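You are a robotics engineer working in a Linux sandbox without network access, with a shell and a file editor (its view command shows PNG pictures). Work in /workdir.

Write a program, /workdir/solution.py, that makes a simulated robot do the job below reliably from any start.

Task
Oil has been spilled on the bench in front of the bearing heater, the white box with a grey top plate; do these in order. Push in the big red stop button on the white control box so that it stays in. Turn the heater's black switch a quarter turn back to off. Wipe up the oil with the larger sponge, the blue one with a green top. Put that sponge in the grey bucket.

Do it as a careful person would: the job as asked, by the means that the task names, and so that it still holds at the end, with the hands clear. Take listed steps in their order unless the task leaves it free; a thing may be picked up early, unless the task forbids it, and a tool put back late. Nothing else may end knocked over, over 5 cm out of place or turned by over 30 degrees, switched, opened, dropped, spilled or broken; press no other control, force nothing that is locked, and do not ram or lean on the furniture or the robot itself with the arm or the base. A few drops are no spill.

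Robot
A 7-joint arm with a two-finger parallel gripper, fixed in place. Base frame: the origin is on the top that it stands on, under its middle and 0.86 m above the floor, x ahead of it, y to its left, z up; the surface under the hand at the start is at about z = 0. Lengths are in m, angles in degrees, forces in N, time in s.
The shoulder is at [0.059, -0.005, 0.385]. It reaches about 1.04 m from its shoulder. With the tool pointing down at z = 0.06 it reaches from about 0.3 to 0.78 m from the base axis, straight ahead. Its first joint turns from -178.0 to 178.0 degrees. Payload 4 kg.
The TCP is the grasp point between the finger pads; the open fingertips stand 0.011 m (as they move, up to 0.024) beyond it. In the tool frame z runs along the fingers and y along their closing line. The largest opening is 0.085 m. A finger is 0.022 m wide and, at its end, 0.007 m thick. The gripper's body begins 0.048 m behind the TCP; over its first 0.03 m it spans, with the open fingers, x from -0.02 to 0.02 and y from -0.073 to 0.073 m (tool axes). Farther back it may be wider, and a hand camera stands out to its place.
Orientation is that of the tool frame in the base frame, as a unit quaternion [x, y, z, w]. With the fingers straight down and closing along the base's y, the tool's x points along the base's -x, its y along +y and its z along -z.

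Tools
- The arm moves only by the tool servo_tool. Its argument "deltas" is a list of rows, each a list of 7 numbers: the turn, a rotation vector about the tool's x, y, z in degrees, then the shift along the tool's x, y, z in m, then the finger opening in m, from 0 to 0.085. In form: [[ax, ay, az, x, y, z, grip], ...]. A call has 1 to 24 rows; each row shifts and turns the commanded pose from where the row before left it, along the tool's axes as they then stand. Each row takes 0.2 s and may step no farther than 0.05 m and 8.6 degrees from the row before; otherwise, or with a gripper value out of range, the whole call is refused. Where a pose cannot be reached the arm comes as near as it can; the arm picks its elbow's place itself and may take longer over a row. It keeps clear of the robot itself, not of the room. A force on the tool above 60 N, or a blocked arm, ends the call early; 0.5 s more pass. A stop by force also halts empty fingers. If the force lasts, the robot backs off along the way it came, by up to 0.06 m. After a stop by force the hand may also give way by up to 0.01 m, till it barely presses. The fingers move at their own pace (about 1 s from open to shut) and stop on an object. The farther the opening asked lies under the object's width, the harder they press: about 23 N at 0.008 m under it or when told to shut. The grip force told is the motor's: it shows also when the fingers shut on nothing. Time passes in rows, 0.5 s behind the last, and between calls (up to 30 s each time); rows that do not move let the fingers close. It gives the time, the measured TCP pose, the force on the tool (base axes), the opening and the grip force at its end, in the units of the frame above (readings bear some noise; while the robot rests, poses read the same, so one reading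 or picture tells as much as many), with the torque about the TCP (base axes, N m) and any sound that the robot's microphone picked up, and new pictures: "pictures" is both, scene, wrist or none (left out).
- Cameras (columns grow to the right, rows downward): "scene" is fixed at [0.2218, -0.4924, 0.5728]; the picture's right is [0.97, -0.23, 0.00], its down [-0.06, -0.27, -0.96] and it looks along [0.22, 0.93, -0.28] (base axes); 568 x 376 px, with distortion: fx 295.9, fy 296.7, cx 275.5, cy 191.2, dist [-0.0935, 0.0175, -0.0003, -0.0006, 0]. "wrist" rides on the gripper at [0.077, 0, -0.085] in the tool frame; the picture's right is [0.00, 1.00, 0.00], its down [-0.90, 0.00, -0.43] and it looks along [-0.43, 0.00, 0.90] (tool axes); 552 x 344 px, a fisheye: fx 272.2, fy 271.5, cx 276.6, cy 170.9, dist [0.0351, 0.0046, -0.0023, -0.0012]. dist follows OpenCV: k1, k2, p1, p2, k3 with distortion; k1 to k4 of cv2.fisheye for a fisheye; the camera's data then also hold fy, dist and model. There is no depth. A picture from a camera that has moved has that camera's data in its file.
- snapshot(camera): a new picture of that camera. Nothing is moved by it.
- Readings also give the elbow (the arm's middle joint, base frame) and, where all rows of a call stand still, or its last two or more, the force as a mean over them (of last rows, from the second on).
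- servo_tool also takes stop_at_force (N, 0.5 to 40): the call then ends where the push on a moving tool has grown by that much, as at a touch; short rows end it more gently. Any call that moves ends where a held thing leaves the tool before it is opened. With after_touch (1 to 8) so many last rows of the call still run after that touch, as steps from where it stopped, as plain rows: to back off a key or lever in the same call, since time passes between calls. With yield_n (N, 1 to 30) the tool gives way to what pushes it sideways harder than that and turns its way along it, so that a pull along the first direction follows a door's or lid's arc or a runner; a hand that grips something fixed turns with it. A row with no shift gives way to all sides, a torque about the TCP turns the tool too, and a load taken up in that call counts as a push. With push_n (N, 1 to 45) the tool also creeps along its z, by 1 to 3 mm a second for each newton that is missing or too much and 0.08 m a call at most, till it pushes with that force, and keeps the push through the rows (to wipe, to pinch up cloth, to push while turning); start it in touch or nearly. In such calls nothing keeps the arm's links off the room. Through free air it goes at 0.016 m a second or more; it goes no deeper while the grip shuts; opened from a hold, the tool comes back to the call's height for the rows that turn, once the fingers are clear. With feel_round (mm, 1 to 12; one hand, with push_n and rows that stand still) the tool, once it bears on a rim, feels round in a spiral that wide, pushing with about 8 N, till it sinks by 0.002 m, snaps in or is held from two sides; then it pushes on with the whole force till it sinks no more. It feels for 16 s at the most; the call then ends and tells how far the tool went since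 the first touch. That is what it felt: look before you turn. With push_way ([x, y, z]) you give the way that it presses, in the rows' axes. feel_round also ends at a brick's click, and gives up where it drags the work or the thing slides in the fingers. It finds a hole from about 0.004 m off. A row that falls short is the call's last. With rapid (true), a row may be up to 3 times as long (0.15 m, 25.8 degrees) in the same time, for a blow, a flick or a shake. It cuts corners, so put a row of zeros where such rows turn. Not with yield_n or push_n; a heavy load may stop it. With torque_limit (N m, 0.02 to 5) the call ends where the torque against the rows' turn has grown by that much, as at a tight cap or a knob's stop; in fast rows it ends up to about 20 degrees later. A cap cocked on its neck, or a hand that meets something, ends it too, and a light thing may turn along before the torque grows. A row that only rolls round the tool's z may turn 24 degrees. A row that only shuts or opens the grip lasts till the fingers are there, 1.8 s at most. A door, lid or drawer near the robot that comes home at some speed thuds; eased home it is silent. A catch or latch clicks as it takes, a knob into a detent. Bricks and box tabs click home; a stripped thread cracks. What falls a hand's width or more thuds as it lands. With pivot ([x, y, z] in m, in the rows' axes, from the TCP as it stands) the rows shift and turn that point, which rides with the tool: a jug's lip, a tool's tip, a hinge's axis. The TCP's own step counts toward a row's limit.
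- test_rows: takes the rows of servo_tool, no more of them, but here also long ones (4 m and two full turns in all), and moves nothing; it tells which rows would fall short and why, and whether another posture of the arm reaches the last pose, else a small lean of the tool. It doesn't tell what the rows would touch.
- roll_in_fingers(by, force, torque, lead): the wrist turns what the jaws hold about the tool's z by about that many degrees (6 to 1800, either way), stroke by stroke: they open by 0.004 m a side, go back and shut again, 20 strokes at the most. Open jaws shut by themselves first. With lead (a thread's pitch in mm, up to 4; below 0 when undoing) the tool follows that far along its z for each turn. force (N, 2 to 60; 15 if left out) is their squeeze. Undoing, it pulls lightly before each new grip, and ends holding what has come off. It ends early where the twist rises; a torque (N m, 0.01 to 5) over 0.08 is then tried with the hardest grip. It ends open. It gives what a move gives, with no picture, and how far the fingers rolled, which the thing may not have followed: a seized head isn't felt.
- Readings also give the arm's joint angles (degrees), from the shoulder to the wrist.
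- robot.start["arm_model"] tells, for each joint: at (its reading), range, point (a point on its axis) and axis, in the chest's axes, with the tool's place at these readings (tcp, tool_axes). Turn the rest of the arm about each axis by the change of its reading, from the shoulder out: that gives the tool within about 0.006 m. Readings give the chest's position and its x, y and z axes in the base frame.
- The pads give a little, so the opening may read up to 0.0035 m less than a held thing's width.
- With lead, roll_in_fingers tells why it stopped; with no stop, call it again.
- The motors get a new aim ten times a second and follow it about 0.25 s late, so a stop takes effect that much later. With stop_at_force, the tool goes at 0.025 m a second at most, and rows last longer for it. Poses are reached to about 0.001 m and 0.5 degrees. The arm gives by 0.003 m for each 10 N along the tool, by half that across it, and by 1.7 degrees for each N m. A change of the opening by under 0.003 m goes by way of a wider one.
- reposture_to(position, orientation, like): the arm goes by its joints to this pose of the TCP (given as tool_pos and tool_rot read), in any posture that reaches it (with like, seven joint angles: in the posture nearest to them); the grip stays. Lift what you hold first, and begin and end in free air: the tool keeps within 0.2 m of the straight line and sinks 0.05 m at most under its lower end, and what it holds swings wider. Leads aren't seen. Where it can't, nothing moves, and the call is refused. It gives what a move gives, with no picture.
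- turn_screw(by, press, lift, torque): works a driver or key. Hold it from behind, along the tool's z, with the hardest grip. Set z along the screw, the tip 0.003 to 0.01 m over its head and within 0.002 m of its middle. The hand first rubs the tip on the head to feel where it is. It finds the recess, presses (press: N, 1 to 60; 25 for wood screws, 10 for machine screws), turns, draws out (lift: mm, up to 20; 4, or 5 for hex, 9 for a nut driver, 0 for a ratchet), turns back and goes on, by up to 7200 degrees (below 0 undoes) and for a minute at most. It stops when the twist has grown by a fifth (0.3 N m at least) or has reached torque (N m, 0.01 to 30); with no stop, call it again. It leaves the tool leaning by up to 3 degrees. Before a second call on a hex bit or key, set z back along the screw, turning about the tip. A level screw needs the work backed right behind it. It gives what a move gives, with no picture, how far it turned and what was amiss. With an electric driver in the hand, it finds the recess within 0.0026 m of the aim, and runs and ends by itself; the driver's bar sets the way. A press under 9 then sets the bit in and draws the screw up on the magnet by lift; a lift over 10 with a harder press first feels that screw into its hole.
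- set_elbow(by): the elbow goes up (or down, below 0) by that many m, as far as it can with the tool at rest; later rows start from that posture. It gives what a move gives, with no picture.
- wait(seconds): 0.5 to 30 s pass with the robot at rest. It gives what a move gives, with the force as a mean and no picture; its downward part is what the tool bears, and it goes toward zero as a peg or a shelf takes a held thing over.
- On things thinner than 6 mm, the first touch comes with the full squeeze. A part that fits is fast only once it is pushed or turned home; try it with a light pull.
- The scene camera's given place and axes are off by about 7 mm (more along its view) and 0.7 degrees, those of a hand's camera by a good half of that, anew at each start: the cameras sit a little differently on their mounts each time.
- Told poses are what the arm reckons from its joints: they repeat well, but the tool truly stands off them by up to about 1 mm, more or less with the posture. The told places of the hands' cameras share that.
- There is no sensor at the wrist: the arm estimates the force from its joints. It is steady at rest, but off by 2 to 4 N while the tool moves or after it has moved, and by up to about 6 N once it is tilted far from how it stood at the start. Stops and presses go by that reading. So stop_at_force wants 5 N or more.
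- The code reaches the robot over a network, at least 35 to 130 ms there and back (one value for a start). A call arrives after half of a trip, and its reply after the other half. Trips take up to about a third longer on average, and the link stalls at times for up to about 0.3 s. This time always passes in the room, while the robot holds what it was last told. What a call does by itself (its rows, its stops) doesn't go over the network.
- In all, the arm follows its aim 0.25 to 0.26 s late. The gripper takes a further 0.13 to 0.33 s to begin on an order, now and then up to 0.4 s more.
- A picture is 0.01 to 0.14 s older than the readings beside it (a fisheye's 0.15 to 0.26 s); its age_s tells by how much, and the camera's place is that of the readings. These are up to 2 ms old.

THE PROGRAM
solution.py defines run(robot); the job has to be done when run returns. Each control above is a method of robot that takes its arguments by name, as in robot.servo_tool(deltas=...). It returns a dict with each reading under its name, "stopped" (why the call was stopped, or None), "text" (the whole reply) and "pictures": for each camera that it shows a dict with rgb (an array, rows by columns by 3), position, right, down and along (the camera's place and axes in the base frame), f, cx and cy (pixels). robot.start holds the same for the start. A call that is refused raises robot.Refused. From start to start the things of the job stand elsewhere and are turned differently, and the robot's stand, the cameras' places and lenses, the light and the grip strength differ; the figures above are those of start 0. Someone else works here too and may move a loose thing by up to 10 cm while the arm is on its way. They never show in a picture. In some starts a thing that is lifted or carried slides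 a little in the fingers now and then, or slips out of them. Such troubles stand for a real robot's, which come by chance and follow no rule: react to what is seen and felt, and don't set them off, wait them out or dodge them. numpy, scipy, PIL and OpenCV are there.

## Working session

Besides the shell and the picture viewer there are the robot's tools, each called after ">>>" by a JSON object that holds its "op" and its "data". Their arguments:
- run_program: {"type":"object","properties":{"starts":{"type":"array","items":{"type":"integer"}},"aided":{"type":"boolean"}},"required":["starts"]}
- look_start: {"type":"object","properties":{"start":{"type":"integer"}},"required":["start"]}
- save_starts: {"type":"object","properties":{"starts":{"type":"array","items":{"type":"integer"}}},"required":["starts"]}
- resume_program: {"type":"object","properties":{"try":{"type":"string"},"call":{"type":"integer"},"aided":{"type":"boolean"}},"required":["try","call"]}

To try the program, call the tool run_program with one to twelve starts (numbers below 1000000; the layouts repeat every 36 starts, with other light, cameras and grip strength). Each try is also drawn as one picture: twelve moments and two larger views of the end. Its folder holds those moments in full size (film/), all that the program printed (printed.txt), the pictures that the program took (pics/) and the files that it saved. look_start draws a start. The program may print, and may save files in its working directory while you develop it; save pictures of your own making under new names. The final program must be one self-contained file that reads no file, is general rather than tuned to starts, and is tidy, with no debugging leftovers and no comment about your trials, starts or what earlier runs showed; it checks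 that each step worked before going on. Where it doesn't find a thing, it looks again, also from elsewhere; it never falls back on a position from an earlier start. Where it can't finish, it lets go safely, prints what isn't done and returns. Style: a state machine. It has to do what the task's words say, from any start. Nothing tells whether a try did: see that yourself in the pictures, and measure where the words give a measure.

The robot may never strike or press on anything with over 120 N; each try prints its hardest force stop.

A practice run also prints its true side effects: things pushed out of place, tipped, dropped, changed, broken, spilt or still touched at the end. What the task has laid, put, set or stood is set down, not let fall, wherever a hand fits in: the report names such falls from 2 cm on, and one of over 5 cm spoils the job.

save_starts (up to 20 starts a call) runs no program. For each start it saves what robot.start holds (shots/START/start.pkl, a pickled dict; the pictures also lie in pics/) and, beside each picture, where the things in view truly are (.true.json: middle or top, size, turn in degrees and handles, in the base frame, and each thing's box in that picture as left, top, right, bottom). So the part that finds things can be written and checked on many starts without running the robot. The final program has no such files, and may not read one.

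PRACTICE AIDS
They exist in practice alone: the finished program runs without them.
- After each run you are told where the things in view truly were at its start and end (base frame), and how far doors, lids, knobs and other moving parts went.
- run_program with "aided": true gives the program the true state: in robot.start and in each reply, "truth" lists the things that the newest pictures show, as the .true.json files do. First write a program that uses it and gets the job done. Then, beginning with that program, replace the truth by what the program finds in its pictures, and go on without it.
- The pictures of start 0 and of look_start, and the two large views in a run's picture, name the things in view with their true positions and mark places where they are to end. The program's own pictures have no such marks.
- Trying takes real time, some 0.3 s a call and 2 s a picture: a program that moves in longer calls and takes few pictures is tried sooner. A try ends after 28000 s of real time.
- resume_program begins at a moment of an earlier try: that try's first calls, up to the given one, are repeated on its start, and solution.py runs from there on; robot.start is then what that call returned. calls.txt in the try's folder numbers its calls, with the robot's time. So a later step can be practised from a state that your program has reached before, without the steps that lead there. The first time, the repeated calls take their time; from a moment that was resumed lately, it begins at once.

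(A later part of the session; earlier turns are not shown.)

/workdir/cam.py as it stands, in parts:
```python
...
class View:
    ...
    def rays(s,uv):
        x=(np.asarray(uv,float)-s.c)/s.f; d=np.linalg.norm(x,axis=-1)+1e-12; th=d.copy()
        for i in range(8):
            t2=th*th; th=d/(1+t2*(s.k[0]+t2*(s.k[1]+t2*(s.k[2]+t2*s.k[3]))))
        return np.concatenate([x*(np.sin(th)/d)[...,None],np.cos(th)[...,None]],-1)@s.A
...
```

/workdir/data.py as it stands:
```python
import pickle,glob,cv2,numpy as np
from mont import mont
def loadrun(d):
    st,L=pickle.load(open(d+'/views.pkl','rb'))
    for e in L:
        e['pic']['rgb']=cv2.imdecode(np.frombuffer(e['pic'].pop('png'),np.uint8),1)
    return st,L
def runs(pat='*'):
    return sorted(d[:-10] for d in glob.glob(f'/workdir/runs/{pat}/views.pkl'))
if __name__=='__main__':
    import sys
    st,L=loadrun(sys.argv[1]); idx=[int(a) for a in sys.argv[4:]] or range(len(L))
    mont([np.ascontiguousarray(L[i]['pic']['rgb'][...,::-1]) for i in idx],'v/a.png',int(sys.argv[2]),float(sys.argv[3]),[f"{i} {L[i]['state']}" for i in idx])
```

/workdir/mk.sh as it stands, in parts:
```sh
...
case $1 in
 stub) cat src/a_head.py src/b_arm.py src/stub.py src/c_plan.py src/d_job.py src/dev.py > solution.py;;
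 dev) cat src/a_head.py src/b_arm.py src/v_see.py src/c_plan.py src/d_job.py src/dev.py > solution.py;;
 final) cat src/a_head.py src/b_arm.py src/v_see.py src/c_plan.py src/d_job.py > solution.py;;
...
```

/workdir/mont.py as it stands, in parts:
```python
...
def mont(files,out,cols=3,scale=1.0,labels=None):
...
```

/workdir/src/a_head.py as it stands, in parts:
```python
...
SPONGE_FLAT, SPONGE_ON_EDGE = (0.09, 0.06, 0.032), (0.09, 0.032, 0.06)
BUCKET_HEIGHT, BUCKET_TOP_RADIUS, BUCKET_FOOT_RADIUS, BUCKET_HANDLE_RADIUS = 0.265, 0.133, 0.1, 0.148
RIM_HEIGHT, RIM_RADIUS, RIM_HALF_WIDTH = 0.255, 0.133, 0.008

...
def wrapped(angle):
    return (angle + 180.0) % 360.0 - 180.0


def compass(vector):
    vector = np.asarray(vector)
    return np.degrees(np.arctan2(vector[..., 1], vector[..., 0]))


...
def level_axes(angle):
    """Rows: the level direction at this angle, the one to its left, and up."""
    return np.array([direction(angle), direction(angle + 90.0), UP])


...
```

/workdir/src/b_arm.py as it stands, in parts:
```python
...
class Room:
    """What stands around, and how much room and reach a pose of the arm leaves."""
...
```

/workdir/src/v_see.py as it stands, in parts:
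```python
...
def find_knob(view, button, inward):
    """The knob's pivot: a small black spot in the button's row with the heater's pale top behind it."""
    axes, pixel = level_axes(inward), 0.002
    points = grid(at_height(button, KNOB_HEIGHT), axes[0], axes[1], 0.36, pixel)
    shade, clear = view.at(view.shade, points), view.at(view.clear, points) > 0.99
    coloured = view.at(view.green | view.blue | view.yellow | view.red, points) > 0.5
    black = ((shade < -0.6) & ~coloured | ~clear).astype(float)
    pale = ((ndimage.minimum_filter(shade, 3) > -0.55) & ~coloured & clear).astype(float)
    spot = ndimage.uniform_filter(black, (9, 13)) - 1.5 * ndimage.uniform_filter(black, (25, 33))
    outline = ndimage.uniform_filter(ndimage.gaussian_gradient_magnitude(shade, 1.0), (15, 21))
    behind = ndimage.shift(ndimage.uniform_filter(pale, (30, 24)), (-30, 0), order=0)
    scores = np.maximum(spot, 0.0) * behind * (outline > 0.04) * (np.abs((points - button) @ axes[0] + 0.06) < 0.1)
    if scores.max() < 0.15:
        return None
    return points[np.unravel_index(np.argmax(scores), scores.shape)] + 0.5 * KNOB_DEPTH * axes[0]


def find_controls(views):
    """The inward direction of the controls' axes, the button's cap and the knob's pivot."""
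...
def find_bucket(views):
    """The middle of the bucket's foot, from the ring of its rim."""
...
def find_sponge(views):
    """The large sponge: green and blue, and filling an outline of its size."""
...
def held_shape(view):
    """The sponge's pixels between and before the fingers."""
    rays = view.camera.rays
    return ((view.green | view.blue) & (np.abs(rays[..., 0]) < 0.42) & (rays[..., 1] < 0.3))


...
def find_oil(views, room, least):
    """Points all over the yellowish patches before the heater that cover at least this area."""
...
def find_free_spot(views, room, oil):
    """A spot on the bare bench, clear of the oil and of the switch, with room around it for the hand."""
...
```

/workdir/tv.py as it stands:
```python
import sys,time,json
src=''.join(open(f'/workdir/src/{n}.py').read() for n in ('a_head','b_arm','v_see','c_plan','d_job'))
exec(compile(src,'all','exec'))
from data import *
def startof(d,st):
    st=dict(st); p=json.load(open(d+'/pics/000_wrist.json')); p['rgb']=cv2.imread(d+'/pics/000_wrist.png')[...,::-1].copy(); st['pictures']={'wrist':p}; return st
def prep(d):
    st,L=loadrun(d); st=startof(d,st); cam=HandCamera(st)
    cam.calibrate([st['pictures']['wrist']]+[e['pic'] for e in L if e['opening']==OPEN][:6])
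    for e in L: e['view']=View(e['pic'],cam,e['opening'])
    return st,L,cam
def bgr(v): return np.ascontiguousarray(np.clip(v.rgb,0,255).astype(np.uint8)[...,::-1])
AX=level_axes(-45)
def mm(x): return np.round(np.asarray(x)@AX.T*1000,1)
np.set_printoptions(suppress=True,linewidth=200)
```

```bash
cd /workdir && python3 - <<'E'
s=open('src/v_see.py').read()
s=s.replace("(np.abs((points - button) @ axes[0] + 0.06) < 0.1)","(np.abs((points - button) @ axes[0] + 0.09) < 0.08)").replace("a small black spot in the button's row with","a small black spot, a little nearer than the button, with")
s=s.replace("    if scores.max() < 0.15:\n        return None\n    return points[np.unr","    DBG.append(np.round(np.sort(scores[(scores==ndimage.maximum_filter(scores,21))])[::-1][:3],2))\n    if scores.max() < 0.15:\n        return None\n    return points[np.unr")
open('src/v_see.py','w').write(s)
s=open('src/a_head.py').read()
s=s.replace("= 0.255, 0.133, 0.008","= 0.25, 0.138, 0.008")
open('src/a_head.py','w').write(s)
E
sed -i 's/^exec(compile/DBG=[]\nexec(compile/' tv.py
cat > t15.py <<'E'
from tv import *
def tsp(T):
    t=T['cleaning sponge']; c=np.array(t['corners']); e=max((c[1]-c[0])[:2],(c[2]-c[1])[:2],key=np.linalg.norm); return np.array(t['centre']),compass(e)
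ims=[]
for d in runs(sys.argv[1] if len(sys.argv)>1 else '*'):
    st,L,cam=prep(d); T=L[1]['truth']; k=np.array(T['heater switch']['pivot'])
    S=[L[0]['view'],L[1]['view']]
    DBG.clear(); c=find_controls(S); print(d[-8:],c and mm(c[2]-k),DBG,end=' ')
    room=Room(st); room.inward,room.button,room.knob=c; room.bucket=find_bucket(S)
    t0=time.time(); out=[]
    for i,e in enumerate(L):
        if e['held'] or e['opening']<0.045: continue
        s=find_sponge([e['view']]); p,a=tsp(e['truth'])
        out.append('%d%s:-'%(i,e['state'][:2]) if s is None else '%d%s:%.0f/%.0f%s'%(i,e['state'][:2],np.linalg.norm((s.middle-p)[:2])*1000,wrapped(2*(s.angle-a))/2,'E' if s.size!=SPONGE_FLAT else ''))
    print(' '.join(out),'%.1f'%((time.time()-t0)/len(out)))
    oil=find_oil(S,room,0.0003); left=[find_oil([e['view']],room,0.00005) for e in L if e['state']=='check_bench']
    spot=find_free_spot(S,room,oil)
    print('    oil',None if oil is None else (len(oil)*4,mm(oil.mean(0)-k)[:2],np.ptp(mm(oil),axis=0)[:2]),'left',[None if x is None else (len(x)*4,mm(x.mean(0)-k)[:2]) for x in left],'spot',mm(spot-k)[:2])
E
time python3 t15.py
```

```text
9_start0 [-3.3 -3.5  0. ] [array([0.53, 0.53, 0.53])] 0su:4/1 1su:1/1 2pr:2/1 3pr:2/1 4fi:4/-1 5fi:6/-2 6tu:- 7tu:- 8pi:3/1 9pi:5/1 10pi:5/-1 16ch:5/-0 0.2
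    oil (5024, array([-131.2,   76.6]), array([83.9, 69.7])) left [None] spot [ -98.5 -119.5]
9_start2 [-0.8  4.7  0. ] [array([0.48, 0.48, 0.23])] 0su:2/-1 1su:0/-1 2pr:- 3pr:- 4fi:4/-1 5fi:- 6tu:- 7tu:- 8pi:1/1 9pi:5/-1 10pi:4/1 16ch:2/2 0.1
    oil (5124, array([-130. ,   76.9]), array([84. , 68.1])) left [None] spot [-100.6 -107.6]
_start10 [-2.3 -5.8  0. ] [array([0.52, 0.52, 0.52])] 0su:- 1su:3/-0 2pr:4/-0 3pr:4/-0 4fi:4/-0 5fi:- 6tu:- 7tu:- 8pi:5/-0 9pi:3/-0 10pi:4/-0 12pi:3/0 13pi:3/0 14pi:4/0 20ch:3/-1 0.1
    oil (4864, array([-131.5,   74.8]), array([84. , 66.4])) left [None] spot [-101.1 -118.8]
_start15 [7.1 0.2 0. ] [array([0.41, 0.34, 0.32])] 0su:8/1 1su:6/-0 2pr:- 3pr:- 4fi:2/-0 5fi:- 6pi:3/-0 7pi:2/-0 8pi:1/-0 10fi:1/1 11fi:- 12tu:- 13pi:3/1 14pi:1/-1 15pi:1/1 21ch:3/-0 0.1
    oil (5112, array([-128.8,   69.5]), array([86.2, 70. ])) left [None] spot [ -93.6 -111.1]
_start20 [-0.3 -5.   0. ] [array([0.5, 0.5, 0.5])] 0su:- 1su:1/-1 2pr:- 3pr:- 4fi:2/1 5fi:4/1 6pi:2/-1 7pi:4/1 8pi:4/-1 10fi:2/-0 11fi:- 12tu:- 13pi:2/-0 14pi:4/-0 15pi:3/-0 21ch:2/-0 0.2
    oil (5052, array([-130. ,   76.9]), array([86. , 68.4])) left [None] spot [ -74.2 -193.9]
_start21 [ 1.9 -7.2  0. ] [array([0.55, 0.55, 0.55])] 0su:5/1 1su:3/1 2pr:2/-1 3pr:1/-1 4fi:2/-1 5fi:- 6tu:- 7tu:- 8pi:1/-1 9pi:2/-1 10pi:1/1 16ch:1/0 0.1
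    oil (5228, array([-129.6,   73.2]), array([87.9, 72.3])) left [None] spot [ -96.8 -120.3]
_start23 [1.3 1.7 0. ] [array([0.49, 0.27, 0.21])] 0su:5/1 1su:3/1 2pr:- 3pr:- 4fi:2/1 5fi:3/-1 6pi:3/-1 7pi:3/1 8pi:4/1 10fi:1/-0 11fi:- 12tu:- 13tu:- 14pi:3/-0 15pi:5/-0 16pi:5/1 22ch:5/0 0.1
    oil (5380, array([-132.3,   73. ]), array([88. , 74.3])) left [None] spot [ -76.9 -171.1]
_start33 [-1.9 -4.8  0. ] [array([0.52, 0.52, 0.52])] 0su:6/-1 1su:4/1 2pr:4/-1 3pr:3/-1 4fi:3/-1 5fi:- 6tu:- 7tu:- 8pi:4/-1 9pi:3/1 10pi:4/-1 16ch:3/0 0.1
    oil (5040, array([-135.2,   75.1]), array([84.1, 68.5])) left [None] spot [-100.7 -117.9]
_start38 [-0.5  3.8  0. ] [array([0.49, 0.49, 0.24])] 0su:1/1 1su:1/1 2pr:- 3pr:- 4fi:3/-1 5fi:- 6tu:- 7tu:- 8pi:1/1 9pi:3/-1 10pi:3/1 22ch:3/-0 0.1
    oil (5028, array([-130. ,   77.1]), array([84.1, 68.3])) left [None, None, None, None] spot [ -99.7 -108.9]
_start39 [4.6 5.2 0. ] [array([0.47, 0.23, 0.23])] 0su:3/0 1su:- 2pr:- 3pr:- 4fi:- 5fi:- 6tu:- 7tu:- 8pi:3/0 9pi:1/0 10pi:1/0 16ch:1/-0 0.1
    oil (4860, array([-133.2,   78. ]), array([82. , 66.4])) left [None] spot [ -94.6 -107.4]
_start41 [-1.  -7.2  0. ] [array([0.52, 0.52, 0.52])] 0su:6/1 1su:2/-1 2pr:- 3pr:- 4fi:4/-1 5fi:- 6tu:- 7pi:2/-1 8pi:3/-1 9pi:2/-1 15ch:2/-0 0.1
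    oil (5384, array([-130.3,   74.2]), array([88. , 72.1])) left [None] spot [-100.7 -119.4]
_start42 [ 1.2 -7.8  0. ] [array([0.56, 0.56, 0.56])] 0su:5/0 1su:3/0 2pr:- 3pr:- 4fi:2/0 5fi:2/0 6tu:- 7pi:2/0 8pi:2/0 9pi:2/-1 15ch:4/2 0.1
    oil (5032, array([-129.6,   72.8]), array([84. , 68.1])) left [None] spot [ -98.5 -120. ]
_start45 [ 5.5 -3.8  0. ] [array([0.46, 0.46, 0.46])] 0su:5/0 1su:2/0 2pr:- 3pr:- 4fi:3/0 5fi:- 6tu:- 7tu:- 8pi:2/-1 9pi:2/0 10pi:2/0 16ch:4/0 0.1
    oil (5316, array([-131.4,   75.7]), array([88. , 72.1])) left [None] spot [-114.3  -96. ]
_start48 [5.6 4.  0. ] [array([0.41, 0.23, 0.21])] 0su:5/-0 1su:1/-0 2pr:- 3pr:- 4fi:3/-0 5fi:- 6tu:- 7tu:- 8pi:1/-0 9pi:2/-0 10pi:2/-0 16ch:3/-0 0.1
    oil (4940, array([-129.1,   77.7]), array([84.5, 66.2])) left [None] spot [ -96.1 -106.5]
_start62 [ 5.2 -4.6  0. ] [array([0.46, 0.46, 0.46])] 0su:5/1 1su:4/1 2pr:- 3pr:- 4fi:- 5fi:- 6tu:- 7tu:- 8pi:3/1 9pi:2/1 10pi:1/1 16ch:4/0 0.1
    oil (5388, array([-131.2,   71.3]), array([90. , 72.3])) left [None] spot [ -94.1 -117.2]
_start65 [4.6 3.  0. ] [array([0.46, 0.26, 0.23])] 0su:2/-2 1su:2/-1 2pr:- 3pr:- 4fi:2/1 5fi:3/0 6pi:3/1 7pi:5/-1 8pi:5/-1 10fi:4/1 11fi:- 12tu:- 13pi:2/1 14pi:5/1 15pi:5/1 21ch:4/0 0.1
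    oil (5420, array([-132.1,   75.8]), array([86.1, 74. ])) left [None] spot [ -95.6 -108.8]
_start67 [5.6 3.  0. ] [array([0.48, 0.48, 0.2 ])] 0su:4/0 1su:2/0 2pr:10/0 3pr:9/-1 4fi:4/0 5fi:- 6tu:- 7tu:- 8pi:2/-1 9pi:2/0 10pi:2/0 16ch:2/-2 0.1
    oil (5392, array([-132.4,   77.8]), array([88. , 72.1])) left [None] spot [ -94.2 -109.2]
_start68 [ 2.1 -7.2  0. ] [array([0.53, 0.53, 0.53])] 0su:- 1su:2/-0 2pr:2/-0 3pr:2/-0 4fi:4/-0 5fi:- 6tu:- 7tu:- 8pi:2/-0 9pi:1/-0 10pi:0/-0 16ch:2/-0 0.1
    oil (4996, array([-130.4,   74.3]), array([85.8, 68.8])) left [None] spot [ -95.7 -121.1]
_start71 [2.8 3.3 0. ] [array([0.44, 0.25, 0.21])] 0su:1/0 1su:2/0 2pr:- 3pr:- 4fi:1/-1 5fi:2/0 6tu:2/2 7tu:1/0 8pi:1/0 9pi:1/0 10pi:1/0 16ch:1/-1 0.1
    oil (5368, array([-130.4,   74.6]), array([88.1, 72. ])) left [None] spot [ -97.4 -108.5]
real	1m7.121s
user	1m6.482s
sys	0m0.651s
```

```bash
cd /workdir && sed -i 's/    DBG.append(.*/    DBG.append((scores,points))/' src/v_see.py && cat > t16.py <<'E'
from tv import *
def tsp(T):
    t=T['cleaning sponge']; c=np.array(t['corners']); e=max((c[1]-c[0])[:2],(c[2]-c[1])[:2],key=np.linalg.norm); return np.array(t['centre']),compass(e)
for d in runs():
    st,L,cam=prep(d); T=L[1]['truth']; k=np.array(T['heater switch']['pivot'])
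    DBG.clear(); c=find_controls([L[0]['view'],L[1]['view']]); sc,pts=DBG[0]; far=np.linalg.norm(pts-k,axis=2)>0.04
    j=np.unravel_index(np.argmax(sc*far),sc.shape)
    g=[i for i,e in enumerate(L) if not e['held'] and e['opening']<0.045][-1]; ref=held_shape(L[g]['view'])
    iou=[round((held_shape(e['view'])&ref).sum()/(held_shape(e['view'])|ref).sum(),2) for e in L[g+1:] if e['held']]
    s=find_sponge([L[g-1]['view']]); p,a=tsp(L[g-1]['truth']); err=(s.middle-p)@level_axes(L[g-1]['aim'][3]).T*1000
    print(d[-8:],'%.2f second %.2f'%(sc.max(),sc[j]),mm(pts[j]-k)[:2],'share %.2f'%ref.mean(),[float(x) for x in iou],np.round(err[:2],1))
E
python3 t16.py; sed -i '/DBG.append/d' src/v_see.py
```

```text
9_start0 0.53 second 0.18 [-28.6 179.6] share 0.09 [0.9, 0.89, 0.89, 0.89] [ 4.9 -0.4]
9_start2 0.48 second 0.23 [-29.  174.6] share 0.08 [0.85, 0.85, 0.86, 0.86] [ 3.9 -1.5]
_start10 0.52 second 0.22 [  1.9 182.3] share 0.09 [0.88, 0.88, 0.88, 0.88] [ 3.8 -0.3]
_start15 0.41 second 0.32 [-27.5 162.4] share 0.09 [0.93, 0.92, 0.92, 0.93] [1.  0.9]
_start20 0.50 second 0.19 [-26.  180.7] share 0.07 [0.88, 0.87, 0.87, 0.87] [ 3.2 -1. ]
_start21 0.55 second 0.21 [-25.8 176.5] share 0.12 [0.92, 0.91, 0.91, 0.91] [-0.6  0.5]
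_start23 0.49 second 0.26 [ -6.  -40.4] share 0.10 [0.88, 0.88, 0.88, 0.88] [ 5.1 -0.2]
_start33 0.52 second 0.30 [ 36.8 -48.4] share 0.12 [0.93, 0.91, 0.91, 0.92] [3.7 2.1]
_start38 0.49 second 0.24 [  4.6 185.8] share 0.08 [0.88, 0.87, 0.87, 0.87, 0.87, 0.86, 0.87, 0.86, 0.86, 0.86] [ 1.7 -2.4]
_start39 0.47 second 0.23 [ -0.3 187.2] share 0.09 [0.91, 0.9, 0.9, 0.91] [0.7 0.8]
_start41 0.52 second 0.21 [-25.1 176.7] share 0.09 [0.88, 0.88, 0.88, 0.88] [ 1.7 -0.5]
_start42 0.56 second 0.17 [-24.9 180.1] share 0.08 [0.9, 0.89, 0.89, 0.89] [1.5 1. ]
_start45 0.46 second 0.21 [-26.7 178.2] share 0.10 [0.86, 0.85, 0.85, 0.86] [-1.5  1.5]
_start48 0.41 second 0.23 [-25.5 176.5] share 0.09 [0.9, 0.9, 0.9, 0.9] [1.7 0.7]
_start62 0.46 second 0.19 [-27.8 175.2] share 0.08 [0.85, 0.84, 0.84, 0.85] [1.  0.1]
_start65 0.46 second 0.26 [-30.8 175.1] share 0.09 [0.9, 0.89, 0.89, 0.89] [ 4.3 -2.1]
_start67 0.48 second 0.20 [-28.5 183. ] share 0.10 [0.89, 0.87, 0.87, 0.88] [-0.3  2.1]
_start68 0.53 second 0.21 [-27.3 178.3] share 0.06 [0.74, 0.74, 0.74, 0.75] [-0.1 -0.4]
_start71 0.44 second 0.25 [-28.5 173.3] share 0.08 [0.86, 0.86, 0.86, 0.86] [1.  0.2]
```

```bash
cd /workdir && python3 - <<'E'
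s=open('src/v_see.py').read()
s=s.replace("uniform_filter(pale, (30, 24)), (-30, 0), order=0)","uniform_filter(pale, (40, 24)), (-36, 0), order=0) ** 2")
s=s.replace("    if scores.max() < 0.15:\n        return None\n    return points[np.unr","    DBG.append((scores,points))\n    if scores.max() < 0.15:\n        return None\n    return points[np.unr")
s=s.replace('''    """The sponge's pixels between and before the fingers."""''','''    """The sponge's pixels before the fingers."""''').replace("    return ((view.green | view.blue) & (np.abs(rays[..., 0]) < 0.42) & (rays[..., 1] < 0.3))","    return (view.green | view.blue) & (np.abs(rays[..., 0]) < 0.36) & (rays[..., 1] < 0.1)")
open('src/v_see.py','w').write(s)
E
python3 t16.py; sed -i '/DBG.append/d' src/v_see.py
```

```text
9_start0 0.53 second 0.08 [-26.6 179.7] share 0.06 [0.88, 0.87, 0.87, 0.87] [ 4.9 -0.4]
9_start2 0.48 second 0.16 [-29.  174.6] share 0.06 [0.88, 0.87, 0.87, 0.87] [ 3.9 -1.5]
_start10 0.52 second 0.11 [  1.9 182.3] share 0.06 [0.88, 0.87, 0.87, 0.88] [ 3.8 -0.3]
_start15 0.41 second 0.30 [-24.8 -31.6] share 0.06 [0.91, 0.91, 0.91, 0.91] [1.  0.9]
_start20 0.50 second 0.09 [-26.  180.7] share 0.05 [0.9, 0.89, 0.89, 0.87] [ 3.2 -1. ]
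_start21 0.55 second 0.10 [-25.8 176.5] share 0.09 [0.91, 0.89, 0.89, 0.9] [-0.6  0.5]
_start23 0.49 second 0.24 [ -6.  -40.4] share 0.07 [0.87, 0.87, 0.87, 0.87] [ 5.1 -0.2]
_start33 0.52 second 0.28 [ 36.8 -48.4] share 0.09 [0.93, 0.91, 0.91, 0.92] [3.7 2.1]
_start38 0.49 second 0.17 [-27.3 175.6] share 0.05 [0.86, 0.86, 0.86, 0.85, 0.85, 0.85, 0.85, 0.84, 0.84, 0.84] [ 1.7 -2.4]
_start39 0.47 second 0.16 [-30.2 177. ] share 0.06 [0.9, 0.89, 0.89, 0.9] [0.7 0.8]
_start41 0.52 second 0.11 [-25.1 176.7] share 0.06 [0.9, 0.89, 0.89, 0.89] [ 1.7 -0.5]
_start42 0.56 second 0.06 [ 75.1 182.3] share 0.05 [0.9, 0.89, 0.89, 0.89] [1.5 1. ]
_start45 0.46 second 0.12 [ -69.9 -157.9] share 0.07 [0.85, 0.85, 0.85, 0.85] [-1.5  1.5]
_start48 0.41 second 0.21 [ -85.9 -240.7] share 0.06 [0.9, 0.89, 0.89, 0.89] [1.7 0.7]
_start62 0.46 second 0.09 [-25.8 175.2] share 0.06 [0.85, 0.85, 0.85, 0.85] [1.  0.1]
_start65 0.46 second 0.18 [-28.8 175.1] share 0.06 [0.89, 0.88, 0.88, 0.89] [ 4.3 -2.1]
_start67 0.48 second 0.10 [-28.5 179. ] share 0.07 [0.89, 0.88, 0.88, 0.88] [-0.3  2.1]
_start68 0.53 second 0.10 [-27.3 178.3] share 0.04 [0.72, 0.72, 0.72, 0.72] [-0.1 -0.4]
_start71 0.44 second 0.17 [-26.5 173.3] share 0.06 [0.92, 0.91, 0.91, 0.91] [1.  0.2]
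```

```bash
cd /workdir && cat > t17.py <<'E'
from tv import *
ims=[]
for d in runs():
    st,L,cam=prep(d)
    g=[i for i,e in enumerate(L) if not e['held'] and e['opening']<0.045][-1]; v=L[g]['view']
    f=np.median(v.rgb[300:330,100:140].reshape(-1,3),0); sp=np.median(v.rgb[185:205,260:290].reshape(-1,3),0); sp2=np.median(v.rgb[230:250,265:285].reshape(-1,3),0)
    print(d[-8:],f.round(),sp.round(),sp2.round(),'noise',np.std((v.rgb[...,1]-v.rgb[...,0])[300:330,100:140]).round(1))
    if d.endswith(('68','20')):
        for e in L[g-1:g+2]:
            v=e['view']; im=bgr(v); ims.append(im.copy()); im[v.green]=(0,255,0); im[v.blue]=(255,0,0); ims.append(im)
mont(ims,'v/a.png',6,0.55)
E
python3 t17.py
```

```text
9_start0 [70. 79. 75.] [57. 89. 68.] [50. 77. 62.] noise 2.6
9_start2 [48. 56. 55.] [34. 57. 46.] [33. 55. 45.] noise 3.0
_start10 [45. 53. 50.] [34. 55. 44.] [32. 50. 41.] noise 3.1
_start15 [50. 58. 54.] [51. 83. 60.] [37. 59. 46.] noise 3.1
_start20 [40. 47. 46.] [38. 63. 47.] [29. 48. 39.] noise 2.4
_start21 [41. 48. 45.] [43. 70. 51.] [31. 51. 39.] noise 2.4
_start23 [31. 40. 37.] [31. 51. 40.] [31. 50. 40.] noise 2.0
_start33 [50. 57. 53.] [44. 70. 52.] [34. 54. 43.] noise 2.1
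_start38 [52. 58. 56.] [34. 55. 43.] [32. 52. 42.] noise 1.9
_start39 [47. 52. 50.] [45. 74. 53.] [32. 51. 40.] noise 1.7
_start41 [51. 59. 57.] [41. 68. 52.] [34. 55. 46.] noise 2.5
_start42 [39. 47. 44.] [36. 58. 44.] [30. 48. 39.] noise 1.8
_start45 [41. 49. 45.] [32. 52. 40.] [28. 46. 37.] noise 1.7
_start48 [30. 40. 37.] [30. 50. 38.] [27. 44. 35.] noise 2.0
_start62 [37. 47. 44.] [32. 52. 42.] [31. 49. 41.] noise 2.0
_start65 [42. 49. 47.] [33. 55. 42.] [29. 47. 39.] noise 2.5
_start67 [55. 64. 61.] [37. 61. 49.] [37. 59. 49.] noise 4.7
_start68 [36. 48. 45.] [47. 77. 57.] [31. 51. 43.] noise 2.2
_start71 [51. 56. 54.] [37. 61. 46.] [27. 45. 38.] noise 1.6
```

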